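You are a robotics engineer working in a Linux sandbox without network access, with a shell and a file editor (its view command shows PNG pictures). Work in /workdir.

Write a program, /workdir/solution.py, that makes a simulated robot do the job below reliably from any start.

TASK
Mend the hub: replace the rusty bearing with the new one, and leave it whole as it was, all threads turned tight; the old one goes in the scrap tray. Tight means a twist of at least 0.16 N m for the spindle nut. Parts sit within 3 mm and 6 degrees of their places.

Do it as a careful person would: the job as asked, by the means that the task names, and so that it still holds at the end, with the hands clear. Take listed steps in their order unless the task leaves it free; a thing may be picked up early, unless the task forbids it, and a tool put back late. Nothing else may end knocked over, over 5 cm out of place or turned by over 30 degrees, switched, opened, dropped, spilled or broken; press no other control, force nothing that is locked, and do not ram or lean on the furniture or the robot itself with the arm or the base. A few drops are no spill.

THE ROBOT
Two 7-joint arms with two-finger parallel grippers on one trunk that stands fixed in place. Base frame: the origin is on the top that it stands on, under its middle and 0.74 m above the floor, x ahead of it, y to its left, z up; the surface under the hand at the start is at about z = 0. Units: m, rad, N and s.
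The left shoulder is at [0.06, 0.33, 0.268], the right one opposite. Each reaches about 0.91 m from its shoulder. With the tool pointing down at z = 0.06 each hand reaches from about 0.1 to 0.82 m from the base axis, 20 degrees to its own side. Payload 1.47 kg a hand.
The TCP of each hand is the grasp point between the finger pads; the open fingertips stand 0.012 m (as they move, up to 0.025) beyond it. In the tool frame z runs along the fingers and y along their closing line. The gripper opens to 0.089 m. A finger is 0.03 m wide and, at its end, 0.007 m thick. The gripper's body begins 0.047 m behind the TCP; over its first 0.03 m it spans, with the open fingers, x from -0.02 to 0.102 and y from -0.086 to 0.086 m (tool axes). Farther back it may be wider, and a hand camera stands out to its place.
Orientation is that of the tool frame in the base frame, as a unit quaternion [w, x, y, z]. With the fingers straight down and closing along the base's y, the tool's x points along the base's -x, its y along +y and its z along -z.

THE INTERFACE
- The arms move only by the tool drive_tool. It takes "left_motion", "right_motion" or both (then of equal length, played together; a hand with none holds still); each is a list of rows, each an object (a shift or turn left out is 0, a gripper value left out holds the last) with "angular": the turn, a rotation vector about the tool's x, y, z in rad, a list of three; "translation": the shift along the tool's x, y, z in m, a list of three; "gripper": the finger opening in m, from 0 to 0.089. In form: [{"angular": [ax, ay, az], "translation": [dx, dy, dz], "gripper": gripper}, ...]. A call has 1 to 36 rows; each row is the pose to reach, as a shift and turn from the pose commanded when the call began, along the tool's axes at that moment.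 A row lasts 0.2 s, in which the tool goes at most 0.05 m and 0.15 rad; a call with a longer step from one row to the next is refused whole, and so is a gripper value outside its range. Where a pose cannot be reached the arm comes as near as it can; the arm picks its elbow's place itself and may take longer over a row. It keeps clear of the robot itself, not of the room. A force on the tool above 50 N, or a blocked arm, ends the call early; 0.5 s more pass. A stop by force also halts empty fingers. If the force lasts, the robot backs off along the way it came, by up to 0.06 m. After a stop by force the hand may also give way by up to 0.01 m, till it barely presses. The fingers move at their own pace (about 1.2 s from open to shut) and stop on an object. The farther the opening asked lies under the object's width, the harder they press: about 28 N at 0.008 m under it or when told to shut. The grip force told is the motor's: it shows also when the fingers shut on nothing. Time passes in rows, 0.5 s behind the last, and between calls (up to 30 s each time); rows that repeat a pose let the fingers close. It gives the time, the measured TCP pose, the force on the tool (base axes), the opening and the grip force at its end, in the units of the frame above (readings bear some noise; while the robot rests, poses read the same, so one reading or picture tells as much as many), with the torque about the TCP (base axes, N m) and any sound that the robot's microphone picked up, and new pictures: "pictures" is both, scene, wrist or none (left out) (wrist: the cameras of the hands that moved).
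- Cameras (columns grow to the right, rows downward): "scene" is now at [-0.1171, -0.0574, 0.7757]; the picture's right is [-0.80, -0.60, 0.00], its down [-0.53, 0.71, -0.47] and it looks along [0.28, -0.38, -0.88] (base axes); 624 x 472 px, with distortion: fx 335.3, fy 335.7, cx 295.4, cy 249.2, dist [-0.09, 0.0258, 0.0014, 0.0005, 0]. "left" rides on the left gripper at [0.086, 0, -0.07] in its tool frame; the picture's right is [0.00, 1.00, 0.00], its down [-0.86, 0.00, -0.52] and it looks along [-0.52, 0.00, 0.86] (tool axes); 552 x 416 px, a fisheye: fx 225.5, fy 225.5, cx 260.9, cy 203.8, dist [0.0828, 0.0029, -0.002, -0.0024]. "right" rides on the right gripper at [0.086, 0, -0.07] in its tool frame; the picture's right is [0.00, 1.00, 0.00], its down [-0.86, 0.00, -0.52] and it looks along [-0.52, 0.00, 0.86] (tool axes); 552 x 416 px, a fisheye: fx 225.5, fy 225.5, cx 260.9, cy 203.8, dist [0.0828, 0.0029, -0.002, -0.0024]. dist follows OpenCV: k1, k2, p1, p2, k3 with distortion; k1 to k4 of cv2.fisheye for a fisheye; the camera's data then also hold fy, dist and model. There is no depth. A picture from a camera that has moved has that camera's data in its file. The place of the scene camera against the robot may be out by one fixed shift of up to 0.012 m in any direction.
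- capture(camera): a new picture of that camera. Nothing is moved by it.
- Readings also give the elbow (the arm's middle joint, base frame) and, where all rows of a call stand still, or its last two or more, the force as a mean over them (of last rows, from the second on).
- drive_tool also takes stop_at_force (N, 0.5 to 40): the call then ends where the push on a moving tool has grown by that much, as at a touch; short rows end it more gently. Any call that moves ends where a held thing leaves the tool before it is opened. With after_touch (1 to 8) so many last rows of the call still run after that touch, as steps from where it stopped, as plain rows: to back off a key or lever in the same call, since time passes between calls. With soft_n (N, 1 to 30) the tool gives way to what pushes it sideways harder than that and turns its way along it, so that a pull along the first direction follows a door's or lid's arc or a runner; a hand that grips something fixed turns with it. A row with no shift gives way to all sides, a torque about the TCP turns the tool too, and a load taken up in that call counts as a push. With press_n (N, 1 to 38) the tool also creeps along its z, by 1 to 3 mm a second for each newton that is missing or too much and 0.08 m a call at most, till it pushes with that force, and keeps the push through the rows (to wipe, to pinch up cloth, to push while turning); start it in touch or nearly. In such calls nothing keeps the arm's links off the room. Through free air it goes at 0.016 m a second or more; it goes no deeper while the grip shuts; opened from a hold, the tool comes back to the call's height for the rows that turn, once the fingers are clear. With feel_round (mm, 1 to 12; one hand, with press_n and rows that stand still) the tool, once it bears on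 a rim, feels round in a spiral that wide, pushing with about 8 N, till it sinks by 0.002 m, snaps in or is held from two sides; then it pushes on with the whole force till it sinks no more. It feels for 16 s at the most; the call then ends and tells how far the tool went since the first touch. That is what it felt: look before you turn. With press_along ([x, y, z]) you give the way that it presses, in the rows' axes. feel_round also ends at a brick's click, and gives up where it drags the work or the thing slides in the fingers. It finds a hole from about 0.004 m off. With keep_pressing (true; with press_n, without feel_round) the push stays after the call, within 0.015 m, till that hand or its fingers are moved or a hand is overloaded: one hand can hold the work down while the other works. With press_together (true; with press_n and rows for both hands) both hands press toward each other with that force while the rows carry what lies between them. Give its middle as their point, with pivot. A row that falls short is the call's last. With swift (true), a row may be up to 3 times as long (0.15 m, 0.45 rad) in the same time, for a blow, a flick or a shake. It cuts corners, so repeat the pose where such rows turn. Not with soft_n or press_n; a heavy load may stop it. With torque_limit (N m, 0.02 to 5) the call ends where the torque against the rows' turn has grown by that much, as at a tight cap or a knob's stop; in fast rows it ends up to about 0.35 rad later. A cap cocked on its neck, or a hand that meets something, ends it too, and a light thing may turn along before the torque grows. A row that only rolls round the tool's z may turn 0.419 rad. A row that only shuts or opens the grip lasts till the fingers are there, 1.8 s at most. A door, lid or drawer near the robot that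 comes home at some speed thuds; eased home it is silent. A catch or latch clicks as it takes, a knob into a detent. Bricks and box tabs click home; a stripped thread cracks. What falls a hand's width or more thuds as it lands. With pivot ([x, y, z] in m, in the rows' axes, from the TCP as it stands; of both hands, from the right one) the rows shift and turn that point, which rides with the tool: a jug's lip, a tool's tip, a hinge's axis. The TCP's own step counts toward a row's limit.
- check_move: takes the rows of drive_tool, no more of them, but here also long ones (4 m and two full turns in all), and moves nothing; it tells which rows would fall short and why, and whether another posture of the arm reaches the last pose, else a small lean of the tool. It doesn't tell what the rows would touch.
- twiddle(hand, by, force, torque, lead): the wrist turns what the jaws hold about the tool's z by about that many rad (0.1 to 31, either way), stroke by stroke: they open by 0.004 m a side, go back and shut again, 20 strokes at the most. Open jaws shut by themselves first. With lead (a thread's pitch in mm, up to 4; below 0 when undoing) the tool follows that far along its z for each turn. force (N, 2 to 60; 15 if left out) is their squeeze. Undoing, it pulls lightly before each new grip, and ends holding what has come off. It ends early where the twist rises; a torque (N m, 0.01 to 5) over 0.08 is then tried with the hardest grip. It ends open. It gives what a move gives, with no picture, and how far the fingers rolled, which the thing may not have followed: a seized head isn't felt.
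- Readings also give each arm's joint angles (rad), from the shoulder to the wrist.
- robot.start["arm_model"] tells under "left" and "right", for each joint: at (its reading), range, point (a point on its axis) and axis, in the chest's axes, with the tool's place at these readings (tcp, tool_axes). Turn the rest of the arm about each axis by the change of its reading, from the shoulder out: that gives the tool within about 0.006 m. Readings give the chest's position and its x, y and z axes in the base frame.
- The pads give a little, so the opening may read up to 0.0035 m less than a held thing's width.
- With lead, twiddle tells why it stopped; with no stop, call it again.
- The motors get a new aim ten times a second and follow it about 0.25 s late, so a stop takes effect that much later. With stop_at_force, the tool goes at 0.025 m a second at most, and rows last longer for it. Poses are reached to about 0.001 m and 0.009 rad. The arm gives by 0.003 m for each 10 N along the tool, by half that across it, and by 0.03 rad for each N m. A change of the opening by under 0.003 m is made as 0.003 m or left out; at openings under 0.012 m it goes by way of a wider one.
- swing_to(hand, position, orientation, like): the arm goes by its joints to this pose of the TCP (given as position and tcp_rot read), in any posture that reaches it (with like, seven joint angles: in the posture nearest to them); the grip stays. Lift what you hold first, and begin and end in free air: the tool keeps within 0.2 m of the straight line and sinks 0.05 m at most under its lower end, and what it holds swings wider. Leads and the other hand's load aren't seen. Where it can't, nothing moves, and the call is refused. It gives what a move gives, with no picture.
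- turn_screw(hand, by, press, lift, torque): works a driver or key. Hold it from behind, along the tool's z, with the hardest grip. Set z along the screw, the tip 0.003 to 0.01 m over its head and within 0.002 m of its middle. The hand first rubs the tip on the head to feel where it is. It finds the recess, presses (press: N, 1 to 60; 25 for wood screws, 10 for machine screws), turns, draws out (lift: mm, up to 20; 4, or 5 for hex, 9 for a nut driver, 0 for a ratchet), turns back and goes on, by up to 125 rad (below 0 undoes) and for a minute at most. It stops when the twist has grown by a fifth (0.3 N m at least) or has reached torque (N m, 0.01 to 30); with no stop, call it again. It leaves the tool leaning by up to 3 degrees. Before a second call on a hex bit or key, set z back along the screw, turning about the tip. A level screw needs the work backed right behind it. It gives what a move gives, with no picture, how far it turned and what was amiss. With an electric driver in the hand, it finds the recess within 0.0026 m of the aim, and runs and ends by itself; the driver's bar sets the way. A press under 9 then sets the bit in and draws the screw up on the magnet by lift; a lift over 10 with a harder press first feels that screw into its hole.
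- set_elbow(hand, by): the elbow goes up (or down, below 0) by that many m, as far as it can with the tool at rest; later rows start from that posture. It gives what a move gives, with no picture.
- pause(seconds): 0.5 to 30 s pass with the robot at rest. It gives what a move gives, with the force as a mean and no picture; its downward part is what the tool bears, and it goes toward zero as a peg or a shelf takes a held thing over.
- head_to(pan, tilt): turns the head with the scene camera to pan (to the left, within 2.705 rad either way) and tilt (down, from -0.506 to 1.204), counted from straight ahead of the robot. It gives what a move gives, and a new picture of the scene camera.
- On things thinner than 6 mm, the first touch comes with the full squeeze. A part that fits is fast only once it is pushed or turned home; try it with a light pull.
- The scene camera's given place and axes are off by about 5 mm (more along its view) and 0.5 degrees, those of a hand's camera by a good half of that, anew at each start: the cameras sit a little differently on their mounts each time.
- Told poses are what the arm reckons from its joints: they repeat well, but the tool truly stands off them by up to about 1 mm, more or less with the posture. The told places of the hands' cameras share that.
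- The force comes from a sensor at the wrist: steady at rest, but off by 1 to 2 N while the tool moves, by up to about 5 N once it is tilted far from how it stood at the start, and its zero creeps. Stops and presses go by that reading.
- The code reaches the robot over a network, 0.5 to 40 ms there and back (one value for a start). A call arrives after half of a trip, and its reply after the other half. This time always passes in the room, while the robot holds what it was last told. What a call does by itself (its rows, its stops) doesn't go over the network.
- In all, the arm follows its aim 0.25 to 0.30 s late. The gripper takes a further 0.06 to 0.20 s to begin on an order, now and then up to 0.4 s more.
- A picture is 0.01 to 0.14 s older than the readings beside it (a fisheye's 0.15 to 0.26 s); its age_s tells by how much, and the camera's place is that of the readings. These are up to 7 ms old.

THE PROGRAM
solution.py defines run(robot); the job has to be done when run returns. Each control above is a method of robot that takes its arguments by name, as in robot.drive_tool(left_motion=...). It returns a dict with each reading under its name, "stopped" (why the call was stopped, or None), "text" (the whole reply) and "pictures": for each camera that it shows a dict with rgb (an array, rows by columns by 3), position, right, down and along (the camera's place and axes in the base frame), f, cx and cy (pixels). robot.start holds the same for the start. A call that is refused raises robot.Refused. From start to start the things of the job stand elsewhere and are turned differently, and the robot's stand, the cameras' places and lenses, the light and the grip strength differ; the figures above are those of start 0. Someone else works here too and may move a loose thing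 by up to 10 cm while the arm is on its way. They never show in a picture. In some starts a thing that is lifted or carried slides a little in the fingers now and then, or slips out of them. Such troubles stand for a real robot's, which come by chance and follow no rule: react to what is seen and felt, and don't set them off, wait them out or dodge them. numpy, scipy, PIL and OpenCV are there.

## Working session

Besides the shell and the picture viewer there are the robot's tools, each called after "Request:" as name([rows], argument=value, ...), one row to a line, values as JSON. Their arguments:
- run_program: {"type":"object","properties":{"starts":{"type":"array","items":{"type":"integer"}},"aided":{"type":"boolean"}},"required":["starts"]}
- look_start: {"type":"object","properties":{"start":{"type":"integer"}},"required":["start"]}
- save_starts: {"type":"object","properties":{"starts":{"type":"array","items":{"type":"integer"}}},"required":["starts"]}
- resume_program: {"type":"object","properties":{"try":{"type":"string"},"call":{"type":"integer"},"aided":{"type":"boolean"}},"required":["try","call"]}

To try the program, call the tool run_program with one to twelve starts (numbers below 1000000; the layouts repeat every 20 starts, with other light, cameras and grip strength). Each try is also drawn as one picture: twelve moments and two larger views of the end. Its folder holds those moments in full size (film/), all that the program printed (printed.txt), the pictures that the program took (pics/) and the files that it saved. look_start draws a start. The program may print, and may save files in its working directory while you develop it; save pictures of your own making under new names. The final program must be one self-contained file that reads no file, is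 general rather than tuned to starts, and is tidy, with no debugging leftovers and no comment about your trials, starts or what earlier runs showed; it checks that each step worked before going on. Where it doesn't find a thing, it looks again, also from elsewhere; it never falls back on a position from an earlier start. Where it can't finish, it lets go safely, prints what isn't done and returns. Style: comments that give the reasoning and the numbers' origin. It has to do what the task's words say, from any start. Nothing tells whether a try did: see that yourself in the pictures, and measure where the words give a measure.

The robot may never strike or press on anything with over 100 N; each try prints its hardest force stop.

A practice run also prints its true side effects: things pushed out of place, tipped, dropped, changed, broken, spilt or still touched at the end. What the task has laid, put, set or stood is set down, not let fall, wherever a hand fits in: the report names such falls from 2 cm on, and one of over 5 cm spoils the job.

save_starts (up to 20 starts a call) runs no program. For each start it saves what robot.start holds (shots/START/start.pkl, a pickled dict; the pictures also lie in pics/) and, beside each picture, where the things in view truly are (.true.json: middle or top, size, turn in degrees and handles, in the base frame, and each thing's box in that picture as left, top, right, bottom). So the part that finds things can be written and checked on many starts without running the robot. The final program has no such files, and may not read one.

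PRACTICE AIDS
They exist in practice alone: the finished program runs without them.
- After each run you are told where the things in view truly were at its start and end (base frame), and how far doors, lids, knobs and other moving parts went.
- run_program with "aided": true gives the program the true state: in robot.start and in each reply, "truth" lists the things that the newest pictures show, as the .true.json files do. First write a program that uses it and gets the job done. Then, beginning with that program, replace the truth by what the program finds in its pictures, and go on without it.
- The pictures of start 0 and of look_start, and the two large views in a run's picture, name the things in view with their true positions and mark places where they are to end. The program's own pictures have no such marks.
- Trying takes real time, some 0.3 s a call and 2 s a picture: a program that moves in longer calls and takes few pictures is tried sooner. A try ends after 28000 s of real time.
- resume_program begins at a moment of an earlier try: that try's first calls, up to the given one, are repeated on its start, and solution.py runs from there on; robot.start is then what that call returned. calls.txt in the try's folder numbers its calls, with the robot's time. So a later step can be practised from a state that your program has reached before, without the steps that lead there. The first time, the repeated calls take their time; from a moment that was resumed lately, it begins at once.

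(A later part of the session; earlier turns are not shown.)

```bash
cd /workdir; ls; ls src dev; wc src/*; cat src/a_model.py
```

```text
dev
pics
runs
shots
solution.py
src
start0
tab.py
dev:
base.py
cam.py
e1.py
e10.py
e11.py
e12.py
e13.py
e14.py
e15.py
e16.py
e2.py
e3.py
e4.py
e5.py
e6.py
e7.py
e8.py
e9.py
fitik.py
geo1.py
geo2.py
geo3.py
geo4.py
geo5.py
kin.py
lib.py
links.py
mont.py
p1.py
t1.py
tables.pkl
truthworld.py
v1.py
v2.py
v3.py
v4.py

src:
a_model.py
b_motion.py
c_vision.py
e_job.py
  277  1858 13373 src/a_model.py
  373  2485 20664 src/b_motion.py
  159  1054  8723 src/c_vision.py
  472  2663 23563 src/e_job.py
 1281  8060 66323 total
"""Mend the trailer hub.

The hub is stripped from the top (cap, retainer, nut, washer, outer bearing, hub body, spacer),
each part is set down on a free piece of the bench, the rusty bearing goes into the scrap tray,
the new one onto the spindle, and all parts go back in the leaflet's order.

Units are m, rad and N. A hand pose is [x, y, z, heading, lean]: the place of the TCP, the
direction of the hand's camera side, and how far the hand leans from upright toward that side.
"""
import re
from dataclasses import dataclass, replace

import cv2
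import numpy as np
from scipy.spatial.transform import Rotation

UP = np.array([0.0, 0.0, 1.0])
HEADINGS = np.arange(24) * np.pi / 12


class Trouble(Exception):
    """A step did not work. Its caller may try again or in another way."""


# ---------------------------------------------------------------------------------------------
# The things of the job. Sizes are measured on the parts; all heights are above a part's foot.
# ---------------------------------------------------------------------------------------------

@dataclass(frozen=True)
class Part:
    name: str
    radius: float   # at its widest
    height: float
    width: float    # what the jaws close on
    tips: float     # height of the fingertips in a grip
    seat: float     # height of its foot above the bench when it is fitted
    fold: int = 0   # how many headings suit the jaws: on the nut's flats, between the studs; 0 for any

    def headings(self, spin):
        """The headings to grip it with, given one that suits."""
        return spin + np.arange(self.fold) * 2 * np.pi / self.fold if self.fold else HEADINGS


CAP = Part('grease cap', 0.028, 0.056, 0.056, 0.008, 0.074)
RETAINER = Part('nut retainer', 0.0215, 0.013, 0.043, 0.001, 0.104)
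NUT = Part('spindle nut', 0.0185, 0.014, 0.032, 0.003, 0.101, fold=6)
WASHER = Part('washer', 0.023, 0.005, 0.046, 0.0008, 0.096)
OUTER = Part('outer bearing', 0.0215, 0.022, 0.043, 0.0135, 0.074)
BODY = Part('hub body', 0.064, 0.066, 0.056, 0.040, 0.020, fold=4)
SPACER = Part('spacer', 0.019, 0.029, 0.038, 0.012, 0.044)
# An inner bearing is a cone that can be held only by the 3.5 mm rib at its foot.
RUSTY = Part('rusty bearing', 0.0265, 0.020, 0.053, 0.0008, 0.024)
NEW = Part('new bearing', 0.0265, 0.020, 0.053, 0.0008, 0.024)
STACK = (CAP, RETAINER, NUT, WASHER, OUTER, BODY, SPACER)   # from the top down

SPINDLE_TOP = 0.1125
PITCH = 0.00175
PLATE_HALF, PLATE_TOP = 0.060, 0.016            # the red plate, with its bolt heads
TRAY_HALF, TRAY_TOP, TRAY_FLOOR = 0.065, 0.030, 0.004
# The leaflet is an A3 sheet that leans back on a prop.
LEAFLET_HALF, LEAFLET_DEPTH, LEAFLET_LEAN, LEAFLET_TOP = 0.21, 0.193, 0.134, 0.265


# ---------------------------------------------------------------------------------------------
# Geometry
# ---------------------------------------------------------------------------------------------

def wrap(angle, period=2 * np.pi):
    return (angle + period / 2) % period - period / 2


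def unit(angle):
    return np.stack([np.cos(angle), np.sin(angle)], -1)


def bearing_of(vector):
    return np.arctan2(vector[..., 1], vector[..., 0])


def norm(vector):
    return np.sqrt((np.asarray(vector) ** 2).sum(-1))


def turned(xy, angle):
    c, s = np.cos(angle), np.sin(angle)
    return np.stack([c * xy[..., 0] - s * xy[..., 1], s * xy[..., 0] + c * xy[..., 1]], -1)


def ring(radius, z, count):
    xy = radius * unit(np.arange(count) * 2 * np.pi / count)
    return np.c_[xy, np.full(count, z)]


def hand_axes(heading, lean=0.0):
    """The tool's axes (as columns) for a heading and a lean; takes arrays too."""
    heading, lean = np.broadcast_arrays(heading, lean)
    c, s, cl, sl = np.cos(heading), np.sin(heading), np.cos(lean), np.sin(lean)
    return np.stack([np.stack([c * cl, s, -c * sl], -1), np.stack([s * cl, -c, -s * sl], -1),
                     np.stack([-sl, 0 * sl, -cl], -1)], -2)


def rotvec(matrix):
    return Rotation.from_matrix(matrix).as_rotvec()


def rotation(vector):
    return Rotation.from_rotvec(vector).as_matrix()


def tip_reach(opening):
    """How far the fingertips stand beyond the TCP: they swing on a 55 mm parallel linkage."""
    return 0.0124 + np.sqrt(0.055 ** 2 - (0.0355 - (0.089 - opening) / 2) ** 2) - 0.042


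@dataclass(frozen=True)
class Grip:
    """How a part sits in the hand."""
    part: Part
    lean: float
    foot: tuple     # the middle of its foot, in tool axes
    opening: float  # of the jaws on the way in and out

    def pose(self, xy, foot_z, heading):
        """The hand pose(s) that put the part's foot at xy and foot_z."""
        heading = np.asarray(heading, float)
        xy = np.broadcast_to(xy, heading.shape + (2,))
        foot = np.concatenate([xy, np.full(heading.shape + (1,), foot_z)], -1)
        tcp = foot - hand_axes(heading, self.lean) @ self.foot
        return np.concatenate([tcp, heading[..., None], np.full_like(heading, self.lean)[..., None]], -1)

    def spheres(self):
        """The held part as [x, y, z, radius] spheres in tool axes: its lower rim."""
        size = 0.012 if self.part is BODY else 0.006
        rim = ring(self.part.radius - size / 2, size, 12 if self.part is BODY else 8)
        return np.c_[rim @ hand_axes(0.0, self.lean) + self.foot, np.full(len(rim), size)]


def grip_on(part, lean=0.0):
    """The grip on a part that stands on something flat. Leaning fingers reach lowest with one corner,
    15 mm from their middle; the part is set where the 3 mm of pad above that corner are widest."""
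    opening = 2 * NUT.radius + 0.012 if part is NUT else part.width + (0.010 if lean else 0.014)
    if not lean:
        return Grip(part, 0.0, (0.0, 0.0, tip_reach(part.width) + part.tips), opening)
    from_corner = [0.0014 * (np.tan(lean) - 1 / np.tan(lean)), 0, -part.tips] @ hand_axes(0.0, lean)
    return Grip(part, lean, tuple(from_corner + [0.015, 0, tip_reach(part.width)]), opening)


# The inner bearing sits 9 cm under the spindle's end, deeper than the palm (7 cm) lets an upright
# hand go. Leaning toward the camera side lets the spindle pass the palm's thin side.
RUSTY_GRIP = Grip(RUSTY, 0.62, (0.006, 0.0, 0.0205), 0.068)
NEW_GRIP = grip_on(NEW, 0.68)


def lifted(pose, rise):
    return pose + np.multiply.outer(rise, [0, 0, 1, 0, 0])


# ---------------------------------------------------------------------------------------------
# The robot's shape and kinematics
# ---------------------------------------------------------------------------------------------

# Each link as (joints before it, radius, centre line), for the right arm standing straight up.
LINKS = (
    (0, 0.048, [(0, 0, 0.03), (0, 0, 0.155)]),
    (1, 0.048, [(0, 0, 0.19), (0, 0, 0.268), (0, 0.05, 0.268)]),
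    (2, 0.050, [(0, 0.08, 0.268), (0, 0.08, 0.35), (0, 0, 0.39), (0, 0, 0.48)]),
    (3, 0.048, [(0.01, 0.01, 0.52), (0.0525, 0.025, 0.561), (0.0525, -0.04, 0.561)]),
    (4, 0.046, [(0.0525, -0.07, 0.561), (-0.025, -0.06, 0.65), (-0.025, 0.005, 0.66), (-0.025, 0, 0.74)]),
    (5, 0.043, [(-0.025, 0, 0.79), (-0.025, -0.06, 0.83), (-0.025, -0.06, 0.9035)]),
    (6, 0.042, [(-0.025, -0.03, 0.9035), (-0.025, 0, 0.9035), (-0.101, 0, 0.9035), (-0.101, 0, 0.98)]),
)
# The trunk: a drum, the plate on it, and the pole that slants back to the head.
TRUNK = np.array([(0, 0, 0.02, 0.055), (-0.14, 0, 0.78, 0.09)]
                 + [(x, 0, 0.082, 0.032) for x in np.linspace(-0.08, 0.055, 6)]
                 + [(-0.16 * t, 0, 0.09 + 0.63 * t, 0.028) for t in np.linspace(0.05, 1, 16)])
FEET, FOOT_RADIUS = np.array([(0.06, 0.33), (0.06, -0.33), (0.0, 0.0)]), 0.08  # where the robot stands
# The joint servos' stiffness (N m / rad) and the hand's own give along the tool (m / N),
# fitted to how the TCP sags under a known push.
SERVO_STIFFNESS = np.array([1500.0, 1500, 1000, 1000, 1000, 800, 800])
HAND_GIVE = 0.0003


def hand_spheres(opening):
    """The gripper and its camera as [x, y, z, radius] spheres in tool axes."""
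    half, tip = opening / 2, tip_reach(opening)
    finger = [(x, half + 0.0035, tip - 0.0045, 0.0045) for x in (-0.011, 0, 0.011)]
    finger += [(x, half + 0.005, tip - 0.018, 0.008) for x in (-0.008, 0.008)]
    finger += [(0, half + 0.008, tip - 0.034, 0.015), (0, half + 0.025, tip - 0.060, 0.018),
               (0, half / 2 + 0.031, tip / 2 - 0.076, 0.018), (0, 0.028, -0.070, 0.023), (0, 0.018, -0.108, 0.036)]
    middle = [(0, 0, -0.070, 0.023), (0, 0, -0.150, 0.044), (0.088, 0, -0.078, 0.020), (0.060, 0, -0.108, 0.016)]
    return np.array(finger + [(x, -y, z, r) for x, y, z, r in finger] + middle)


class Chain:
    """One arm's kinematics. All methods take any number of postures at once."""

    def __init__(self, model, chest):
        self.low, self.high = np.array(model['range']).T
        self.axis = np.array(model['axis'])
        self.axis /= norm(self.axis)[:, None]
        self.point = np.array(model['point']) + chest
        self.tcp = np.array(model['tcp']) + chest
        self.tool = Rotation.from_matrix(np.array(model['tool_axes']).T).as_matrix()
        # Restate the model for all joints at zero, where LINKS is measured.
        R, t = self.frames(-np.array(model['at']))
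        self.axis = np.einsum('iab,ib->ia', R[:7], self.axis)
        self.point = np.einsum('iab,ib->ia', R[:7], self.point) + t[:7]
        self.tcp, self.tool = R[7] @ self.tcp + t[7], R[7] @ self.tool
        self.base = self.point[0, :2]
        self.side = np.sign(self.axis[0, 2])    # -1 for the left arm, the right one's mirror image
        spheres = []
        for link, radius, line in LINKS:
            line = np.array(line) * [1, self.side, 1]
            points = [line[0]] + [p for a, b in zip(line, line[1:])
                                  for p in np.linspace(a, b, 1 + int(np.ceil(norm(b - a) / 0.045)))[1:]]
            spheres += [(link, *(p + [*self.base, 0]), radius) for p in points]
        spheres = np.array(spheres)
        self.link_of, self.link_spheres = spheres[:, 0].astype(int), spheres[:, 1:]

    def frames(self, q):
        """The rotation and shift of links 0 to 7."""
        cross = np.cross(np.eye(3), self.axis[:, None])
        angle = q[..., None, None]
        turn = np.eye(3) + np.sin(angle) * cross + (1 - np.cos(angle)) * (cross @ cross)
        shift = self.point - (turn @ self.point[..., None])[..., 0]
        R, t = [np.broadcast_to(np.eye(3), q.shape[:-1] + (3, 3))], [np.zeros(q.shape[:-1] + (3,))]
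        for i in range(7):
            t.append(t[-1] + (R[-1] @ shift[..., i, :, None])[..., 0])
            R.append(R[-1] @ turn[..., i, :, :])
        return np.stack(R, -3), np.stack(t, -2)

    def tool_at(self, q):
        """The TCP, the tool's axes and the Jacobian."""
        R, t = self.frames(q)
        tcp = R[..., 7, :, :] @ self.tcp + t[..., 7, :]
        axis = (R[..., :7, :, :] @ self.axis[..., None])[..., 0]
        point = (R[..., :7, :, :] @ self.point[..., None])[..., 0] + t[..., :7, :]
        jacobian = np.concatenate([np.cross(axis, tcp[..., None, :] - point), axis], -1).swapaxes(-1, -2)
        return tcp, R[..., 7, :, :] @ self.tool, jacobian

    def solve(self, q, pose, steps):
        """Go from q to the pose by least joint motion, as drive_tool does. Gives the posture and the miss."""
        axes = hand_axes(pose[..., 3], pose[..., 4])
        for step in range(steps + 1):
            tcp, now, jacobian = self.tool_at(q)
            turn = 0.5 * np.cross(now.swapaxes(-1, -2), axes.swapaxes(-1, -2)).sum(-2)
            error = np.concatenate([pose[..., :3] - tcp, turn], -1)
            if step == steps:
                return q, norm(error[..., :3]) + 0.1 * norm((now - axes).reshape(*q.shape[:-1], 9))
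            across = jacobian.swapaxes(-1, -2)
            change = (across @ np.linalg.solve(jacobian @ across + 1e-4 * np.eye(6), error[..., None]))[..., 0]
            change *= np.minimum(1, 0.5 / (np.abs(change).max(-1, keepdims=True) + 1e-9))
            q = np.clip(q + change, self.low, self.high)

    def posture(self, pose):
        """The plain elbow-up posture for a pose, and the miss. The last joint is at zero when
        the camera faces away from the arm's base."""
        wrist = pose[..., :2] + 0.25 * np.sin(pose[..., 4:]) * unit(pose[..., 3]) - self.base
        seed = np.broadcast_to([0.0, 0.3, 0, 2.0, 0, 0.85, 0], pose.shape[:-1] + (7,)).copy()
        seed[..., 0] = self.side * bearing_of(wrist)
        seed[..., 6] = self.side * wrap(bearing_of(wrist) - pose[..., 3])
        return self.solve(seed, pose, 9)

    def spheres(self, q, hand):
        """The links' spheres and then the hand's, placed for q: centres and radii."""
        R, t = self.frames(q)
        local = np.r_[self.link_spheres[:, :3], hand[:, :3] @ self.tool.T + self.tcp]
        link = np.r_[self.link_of, np.full(len(hand), 7)]
        centres = [(R[..., i, :, :] @ local[link == i].T).swapaxes(-1, -2) + t[..., i, None, :] for i in range(8)]
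        return np.concatenate(centres, -2), np.r_[self.link_spheres[:, 3], hand[:, 3]]

    def give(self, q):
        """How the tool shifts and turns for each newton that pushes it up."""
        _, axes, jacobian = self.tool_at(q)
        give = (jacobian / SERVO_STIFFNESS) @ jacobian[2]
        give[:3] += HAND_GIVE * (UP + axes[:, 2] * axes[2, 2]) / 2     # half as much across the tool
        return give
```

```bash
cd /workdir; cat src/b_motion.py
```

```text
# ---------------------------------------------------------------------------------------------
# What is known of the bench
# ---------------------------------------------------------------------------------------------

# Gaps that the arms keep: about twice the error of what is known of each obstacle.
GAP_PART, GAP_LEAFLET, GAP_ROBOT = 0.004, 0.014, 0.010
GAP_JOINT = 0.2     # nearer to a joint's limit the arm swings its elbow about
AMPLE = 0.02        # more room than this beyond those gaps makes a move no better


def beyond(first, second):
    """Distance from a solid, given the signed distances from two square sets of its faces."""
    return np.hypot(np.maximum(first, 0), np.maximum(second, 0)) + np.minimum(np.maximum(first, second), 0)


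def sphere_gap(centres, radii, others):
    """The least gap between each posture's spheres and some fixed spheres."""
    square = (centres ** 2).sum(-1)[..., None] - 2 * centres @ others[:, :3].T + (others[:, :3] ** 2).sum(-1)
    return ((np.sqrt(np.maximum(square, 0)) - others[:, 3]).min(-1) - radii).min(-1)


def square_gap(points, xy, turn):
    """How far points lie from a square's middle, measured square to its sides."""
    return np.abs(turned(points[..., :2] - xy, -turn)).max(-1)


class Bench:
    def __init__(self):
        self.normals = self.edges = None    # the bench top is where normals @ xy < edges
        self.fence = None                   # how far the arms may go along each normal
        self.hub = self.plate = None        # xy of the spindle, and the turn of its plate
        self.tray = self.leaflet = None     # x, y and turn; the leaflet's is of its front edge
        self.fitted = [RUSTY, *reversed(STACK)]
        self.loose = {}                     # part: xy
        self.spin = {}                      # part: a heading that suits the jaws

    def inside(self, xy):
        return (self.edges - xy @ self.normals.T).min(-1)

    def leaflet_gap(self, points):
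        back, along = np.moveaxis(turned(points[..., :2] - self.leaflet[:2], -self.leaflet[2]), -1, 0)
        z, prop = points[..., 2], LEAFLET_DEPTH - LEAFLET_LEAN
        sheet = (z * LEAFLET_LEAN - back * LEAFLET_TOP) / np.hypot(LEAFLET_LEAN, LEAFLET_TOP)
        rear = (z * prop + (back - LEAFLET_DEPTH) * LEAFLET_TOP) / np.hypot(prop, LEAFLET_TOP)
        return beyond(np.abs(along) - LEAFLET_HALF, np.maximum(np.maximum(sheet, rear), z - LEAFLET_TOP))

    def gap(self, points, skip=()):
        """How far points are from the things on the bench, less the gaps to be kept."""
        xy, z = points[..., :2], points[..., 2]
        gap = self.leaflet_gap(points) - GAP_LEAFLET
        posts = [(at, p.radius, p.height + TRAY_FLOOR) for p, at in self.loose.items() if p not in skip]
        if self.hub is not None and 'hub' not in skip:
            posts += [(self.hub, 0.016, SPINDLE_TOP)] + [(self.hub, p.radius, p.seat + p.height) for p in self.fitted]
            gap = np.minimum(gap, beyond(square_gap(xy, self.hub, self.plate) - PLATE_HALF, z - PLATE_TOP) - GAP_PART)
        for at, radius, top in posts:
            gap = np.minimum(gap, beyond(norm(xy - at) - radius, z - top) - GAP_PART)
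        if self.tray is not None:
            wall = np.abs(square_gap(xy, self.tray[:2], self.tray[2]) - (TRAY_HALF - 0.0035)) - 0.0035
            gap = np.minimum(gap, beyond(wall, z - TRAY_TOP) - GAP_PART)
        return gap

    def room(self, centres, radii, skip=()):
        """How much room each posture's spheres have."""
        gap = np.minimum(self.gap(centres, skip), (self.fence - centres[..., :2] @ self.normals.T).min(-1))
        # The bench top is only a limit: fingers do touch it.
        return np.where(centres[..., 2] - radii < -0.004, -1.0, gap - radii).min(-1)

    def floor_gap(self, xy, skip=()):
        """How far places on the bench top are from its edges and from all that stands on it."""
        points = np.concatenate([xy, np.zeros(xy.shape[:-1] + (1,))], -1)
        gaps = [self.gap(points, skip), self.inside(xy) - 0.01, norm(xy[..., None, :] - FEET).min(-1) - FOOT_RADIUS]
        if self.tray is not None:
            gaps.append(square_gap(xy, self.tray[:2], self.tray[2]) - TRAY_HALF)
        return np.minimum.reduce(gaps)


# ---------------------------------------------------------------------------------------------
# Moving an arm
# ---------------------------------------------------------------------------------------------

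ROW_SHIFT, ROW_TURN, CALL_ROWS = 0.04, 0.14, 36     # a little under drive_tool's limits


class Dropped(Trouble):
    def __init__(self, part):
        super().__init__(f'the {part.name} slipped from the fingers')
        self.part = part


class Arm:
    def __init__(self, robot, name, bench):
        self.robot, self.name, self.bench = robot, name, bench
        self.chain = Chain(robot.start['arm_model'][name], np.array(robot.start['chest position']))
        self.other = None       # the other arm
        self.grip = None        # what the hand holds
        self.rests = None       # postures in which it is out of the other's way, best first
        self.read(robot.start)
        self.aim = self.tcp, self.axes      # the commanded pose, which rows count from

    # ----- readings -----

    def read(self, reply):
        def value(key):
            return np.array(reply[f'{self.name}_{key}'])
        self.tcp, self.q = value('position'), value('joint angles')
        self.axes = Rotation.from_quat(np.roll(value('tcp_rot'), -1)).as_matrix()
        self.force, self.torque, self.width = value('force'), value('torque'), float(value('grip_width'))
        self.heard = ' '.join(line for line in reply['text'].splitlines() if line.startswith('heard'))

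    @property
    def pose(self):
        return np.array([*self.tcp, bearing_of(self.axes[:, 1]) + np.pi / 2, np.arcsin(-self.axes[2, 0])])

    def body(self, q=None):
        """The whole arm as [x, y, z, radius] spheres."""
        centres, radii = self.chain.spheres(self.q if q is None else q, hand_spheres(self.width))
        return np.c_[centres, radii]

    # ----- planning -----

    def room(self, q, opening=None, grip=None, skip=(), others=None):
        """The room that postures leave, up to AMPLE. Below zero they must not be taken."""
        others = self.other.body() if others is None else others
        hand = hand_spheres(self.width if opening is None else opening)
        centres, radii = self.chain.spheres(q, hand if grip is None else np.r_[hand, grip.spheres()])
        link = np.r_[self.chain.link_of, np.full(len(radii) - len(self.chain.link_of), 7)]
        moving, inner, outer = link >= 2, link <= 2, link >= 5
        room = self.bench.room(centres[..., moving, :], radii[moving], skip)
        robot = sphere_gap(centres[..., moving, :], radii[moving], np.r_[TRUNK, others])
        own = norm(centres[..., outer, None, :] - centres[..., None, inner, :]) - radii[outer, None] - radii[inner]
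        joints = np.minimum(q - self.chain.low, self.chain.high - q).min(-1) - GAP_JOINT
        return np.minimum.reduce([room, robot - GAP_ROBOT, own.min((-1, -2)) - GAP_ROBOT, joints * 0.06,
                                  np.full_like(room, AMPLE)])

    def rate(self, poses, rise, **how):
        """The room for the hand at each pose and straight above it up to rise, with the other arm at rest."""
        q, miss = self.chain.posture(lifted(poses[..., None, :], np.linspace(0, rise, 2 + int(rise / 0.045))))
        room = self.room(q, others=self.other.body(self.other.rests[0]), **how)
        return np.where(miss < 0.0005, room, -1.0).min(-1)

    def best(self, poses, rise, count=3, **how):
        """The roomiest few of some poses; of equal ones those that turn the hand least."""
        room = self.rate(poses, rise, **how)
        order = np.argsort(0.001 * np.abs(wrap(poses[:, 3] - self.pose[3])) - room)[:count]
        if room[order[0]] < 0:
            raise Trouble(f'the {self.name} hand has no room at {poses[0, :2].round(3)}')
        return poses[order[room[order] >= max(0, room[order[0]] - 0.006)]]

    def routes(self, goals, height):
        """Ways to each goal: up to a height, across (straight or in a bow) and down."""
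        start, goals = self.pose, goals.copy()
        # Turn the way that keeps the last joint from its limit.
        swept = wrap(bearing_of(goals[:, :2] - self.chain.base) - bearing_of(start[:2] - self.chain.base))
        rolled = self.chain.side * (self.q[6] - self.chain.posture(goals)[0][:, 6])
        goals[:, 3] += 2 * np.pi * np.round((start[3] + swept + rolled - goals[:, 3]) / (2 * np.pi))
        far = np.abs(goals - start).max(0)
        along = np.linspace(0, 1, 3 + int(max(np.hypot(*far[:2]) / 0.018, far[3:].max() / 0.12)))[:, None]
        routes, index = [], []
        for bow in (0, 0.2, -0.2, 0.45, -0.45) if np.hypot(*far[:2]) > 0.08 else (0,):
            for i, goal in enumerate(goals):
                across = start + along * (goal - start)
                across[:, :2] += bow * np.sin(np.pi * along) * turned(goal[:2] - start[:2], np.pi / 2)
                across[:, 2] = max(height, goal[2])
                routes.append(np.r_[np.linspace(start, across[0], 5)[:-1], across, np.linspace(across[-1], goal, 5)[1:]])
                index.append(i)
        return np.array(routes), np.array(index)

    def follow(self, routes):
        """The postures that the arm will take along routes from where it is, and whether it can follow."""
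        q, postures, follows = np.tile(self.q, (len(routes), 1)), [], True
        for step in routes.swapaxes(0, 1):
            before, (q, miss) = q, self.chain.solve(q, step, 3)
            follows &= (miss < 0.001) & (np.abs(q - before).max(-1) < 0.6)
            postures.append(q)
        return np.stack(postures, 1), follows

    def plan(self, goals, then, opening, skip):
        """The lowest roomy route to one of the goals after which the hand can go on by the steps 'then'."""
        wide = self.width if self.grip or opening is None else max(self.width, opening)
        best = (min(0.0, float(self.room(self.q, wide, self.grip))) - 0.002, None, None)
        low = goals[:, 2].min()
        for height in [low] + [z for z in (0.10, 0.14, 0.19, 0.25, 0.33, 0.42) if z > low + 0.015]:
            routes, index = self.routes(goals, height)
            steps = routes.shape[1]
            q, follows = self.follow(np.concatenate([routes, routes[:, -1:] + then], 1))
            room = np.minimum(self.room(q[:, 2:steps], wide, self.grip).min(1),
                              self.room(q[:, steps:], opening, self.grip, skip).min(1))
            score = np.where(follows, room, -1) - 1e-4 * np.arange(len(routes))
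            i = score.argmax()
            if score[i] > best[0] + (0 if best[1] is None else 0.003):
                best = score[i], routes[i], index[i]
            if best[0] > 0.5 * AMPLE:
                break
        return best[1:]

    # ----- driving -----

    def drive(self, poses, **options):
        """Play one row for each (tcp, axes) or (tcp, axes, opening). True if a touch or a twist ended it."""
        while poses:
            chunk, (origin, frame) = poses[:CALL_ROWS], self.aim
            rows = [dict(translation=((pose[0] - origin) @ frame).tolist(), angular=rotvec(frame.T @ pose[1]).tolist(),
                         **({'gripper': float(pose[2])} if len(pose) > 2 else {})) for pose in chunk]
            reply = self.robot.drive_tool(**{f'{self.name}_motion': rows}, **options)
            self.read(reply)
            stopped, short = reply['stopped'] or '', 'out of reach' in reply['text']
            self.aim = (self.tcp, self.axes) if stopped or short else chunk[-1][:2]
            if self.grip and self.width < self.grip.part.width - 0.007:
                part, self.grip = self.grip.part, None
                raise Dropped(part)
            if short:
                raise Trouble(f'the {self.name} arm fell short of its aim')
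            if 'asked' in stopped:
                return True
            if 'left the tool' in stopped:
                # It is also said when bare fingertips come off something that they pressed on.
                if self.grip:
                    part, self.grip = self.grip.part, None
                    raise Dropped(part)
                self.line_to(*chunk[-1][:2], **options)
            elif stopped:
                raise Trouble(f'the {self.name} arm was {stopped}')
            poses = poses[CALL_ROWS:]
        return False

    def line_to(self, tcp, axes, step=ROW_SHIFT, turn=ROW_TURN, hold=0, **options):
        origin, frame = self.aim
        vector = rotvec(frame.T @ axes)
        count = max(1, int(np.ceil(max(norm(tcp - origin) / step, norm(vector) / turn))))
        poses = [(origin + (tcp - origin) * t, frame @ rotation(vector * t)) for t in np.arange(1, count + 1) / count]
        return self.drive(poses + poses[-1:] * hold, **options)

    def line(self, pose, **options):
        """Go straight to a pose."""
        return self.line_to(pose[:3], hand_axes(pose[3], pose[4]), **options)

    def jaws(self, opening):
        self.drive([(*self.aim, opening)])

    def close(self, grip):
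        """Close the jaws with their full force, and check that they are on the part."""
        self.jaws(grip.part.width - 0.012)
        # The pads' give takes up to 3.5 mm off the reading.
        if not -0.0035 < self.width - grip.part.width < 0.0015:
            width = self.width
            self.jaws(grip.opening)
            raise Trouble(f'the jaws closed to {width:.4f} m, which is not the {grip.part.name}')
        self.grip = grip

    def release(self):
        opening, self.grip = self.grip.opening, None
        self.jaws(opening)

    def settle(self, pose):
        """Go to a pose in free air, and take out what the readings show to be left of the way."""
        self.line(pose, hold=1)
        for _ in range(2):
            goal = pose[:3], hand_axes(pose[3], pose[4])
            shift, turn = goal[0] - self.tcp, goal[1] @ self.axes.T
            if norm(shift[:2]) < 0.0005 and abs(shift[2]) < 0.001 and norm(rotvec(turn)) < 0.005:
                break
            self.drive([(self.aim[0] + shift, turn @ self.aim[1])] * 2)
            self.aim = goal

    def travel(self, goals, depth=0.0, opening=None, skip=(), then=None):
        """Go clear of everything to one of the goals, from which the hand must be able to sink by depth
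        with that opening (or to go on by the steps 'then'). Gives the goal that it went to."""
        if then is None:
            then = np.linspace(0, depth, 2 + int(depth / 0.03))[:, None] * [0, 0, -1, 0, 0]
        if not self.grip and np.abs(self.q - self.chain.posture(self.pose)[0]).max() > 0.45:
            self.straighten(goals[0])
        route, index = self.plan(goals, then, opening, skip)
        if route is None:
            self.straighten(goals[0], lift=True)
            route, index = self.plan(goals, then, opening, skip)
        if route is None:
            raise Trouble(f'the {self.name} hand finds no clear way to {goals[0, :3].round(3)}')
        # Equal rows along each leg, and one more at its end so that the corner is not cut.
        poses, pace = [], 0.7 if self.grip else 1.0
        for leg in route[:5], route[4:-4], route[-5:]:
            steps = np.diff(leg, axis=0)
            time = np.r_[0, np.cumsum(np.maximum(norm(steps[:, :3]) / ROW_SHIFT, norm(steps[:, 3:]) / ROW_TURN))] / pace
            if time[-1] > 0.05:
                at = np.r_[np.linspace(0, time[-1], 1 + int(np.ceil(time[-1])))[1:], time[-1]]
                poses += list(np.stack([np.interp(at, time, column) for column in leg.T], -1))
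        jaws = () if opening is None or self.grip else (opening,)
        self.drive([(p[:3], hand_axes(p[3], p[4]), *jaws) for p in poses or route[-1:]])
        return goals[index]

    def swing_room(self, goals):
        """The room on the way by the joints to each of some postures."""
        return self.room(np.linspace(self.q, goals, 25, axis=1)[:, 1:], grip=self.grip).min(1)

    def swing(self, goal):
        """Go by the joints, in pieces short enough for the tool to stay near a straight line."""
        pieces = 1 + int(abs(goal[0] + goal[2] - self.q[0] - self.q[2]) / 1.5)
        for q in np.linspace(self.q, goal, pieces + 1)[1:]:
            tcp, axes, _ = self.chain.tool_at(q)
            quaternion = np.roll(Rotation.from_matrix(axes).as_quat(), 1)
            try:
                reply = self.robot.swing_to(hand=self.name, position=tcp.tolist(), orientation=quaternion.tolist(),
                                            like=q.tolist())
            except self.robot.Refused as refusal:
                raise Trouble(f'the {self.name} arm cannot swing: {refusal}')
            self.read(reply)
            self.aim = (self.tcp, self.axes) if reply['stopped'] else (tcp, axes)
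            if reply['stopped']:
                raise Trouble(f'the {self.name} arm was {reply["stopped"]}')

    def straighten(self, toward, lift=False):
        """Bring back the plain posture, which long work lets drift: where the hand is, else high up."""
        here = self.pose
        aim = bearing_of(toward[:2] - self.chain.base)
        high = [[*(self.chain.base + 0.38 * unit(aim + off)), 0.42, aim + off, 0] for off in (0, 0.5, -0.5, 1, -1)]
        raised = [here + [0, 0, up, 0, 0] for up in (0.0, 0.08, 0.16)]
        poses = np.array(high if lift or here[2] > 0.5 else raised + high)
        q, miss = self.chain.posture(poses)
        room = np.where(miss < 0.0005, self.swing_room(q), -1) - 1e-3 * np.arange(len(q))
        if room.max() > -0.002:
            self.swing(q[room.argmax()])

    def choose_rests(self, busy):
        """Rank folded postures with the hand high up by how clear they keep of the other arm's way to
        the places 'busy'. The upper arm stands upright, so joints 1 and 3 can turn the bulge of the
        shoulder one way and the forearm another."""
        shoulder, forearm = (a.ravel() for a in np.meshgrid(*[np.linspace(-2.7, 2.7, 19)] * 2))
        q = np.tile([0.0, 0, 0, 0.95, 0, np.pi - 0.95, 0], (len(shoulder), 1))
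        q[:, 0], q[:, 2] = shoulder, forearm - shoulder
        q = q[self.room(q, others=TRUNK) > 0.005]
        if not len(q):
            raise Trouble(f'the {self.name} arm has no place to rest')
        centres, radii = self.chain.spheres(q, hand_spheres(self.width))
        way = np.linspace(self.other.chain.base, busy, 6).reshape(-1, 2)
        gap = norm(centres[:, :, None, :2] - way).min(-1) - radii
        cost = np.exp(-gap / 0.07)[:, 6:].sum(1) + 0.01 * np.abs(q - self.q)[:, [0, 2]].sum(1)
        self.rests = q[np.argsort(cost)[:40]]

    def rest(self):
        """Get out of the other arm's way."""
        if self.tcp[2] < 0.36:
            bearing = bearing_of(self.tcp[:2] - self.chain.base)
            self.travel(np.array([[*(self.chain.base + 0.38 * unit(bearing + off)), 0.42, bearing + off, 0]
                                  for off in (0, 0.4, -0.4)]))
        clear = self.swing_room(self.rests) > -0.002
        if not clear.any():
            raise Trouble(f'the {self.name} arm finds no way to a place of rest')
        if np.abs(self.rests[clear.argmax()] - self.q).max() > 0.1:
            self.swing(self.rests[clear.argmax()])

    # ----- working along the vertical -----

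    def touch(self, pose, rise, step=0.002, force=2.5):
        """Go slowly to a pose lifted by rise. True if something was touched on the way."""
        return self.line(lifted(pose, rise), step=step, stop_at_force=force)

    def strain(self, pose, way, zero):
        """Push down (way 1) or pull up (way -1) along the vertical of a pose, by 4 N more at each step,
        and yield the force after each. A loaded arm also sags sideways and tips, which would jam a close
        fit: that much is asked for the other way, and the hand gives way to what side force is left."""
        give, xy, z = self.chain.give(self.q), pose[:2], self.aim[0][2]
        while True:
            load = self.force - zero
            ahead = load[2] + 2.5 * way if abs(load[2]) > 1.5 else 0.0
            xy = np.clip(xy + 0.0001 * load[:2], pose[:2] - 0.003, pose[:2] + 0.003)
            z -= 4.0 * way * give[2]
            self.drive([(np.r_[xy - give[:2] * ahead, z], rotation(-give[3:] * ahead) @ hand_axes(pose[3], pose[4]))] * 2)
            yield way * (self.force[2] - zero[2])

    def ease(self, pose):
        """Take the load off after strain(), staying where the hand has got to."""
        self.line(np.r_[self.tcp, pose[3:]], step=0.01)
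```

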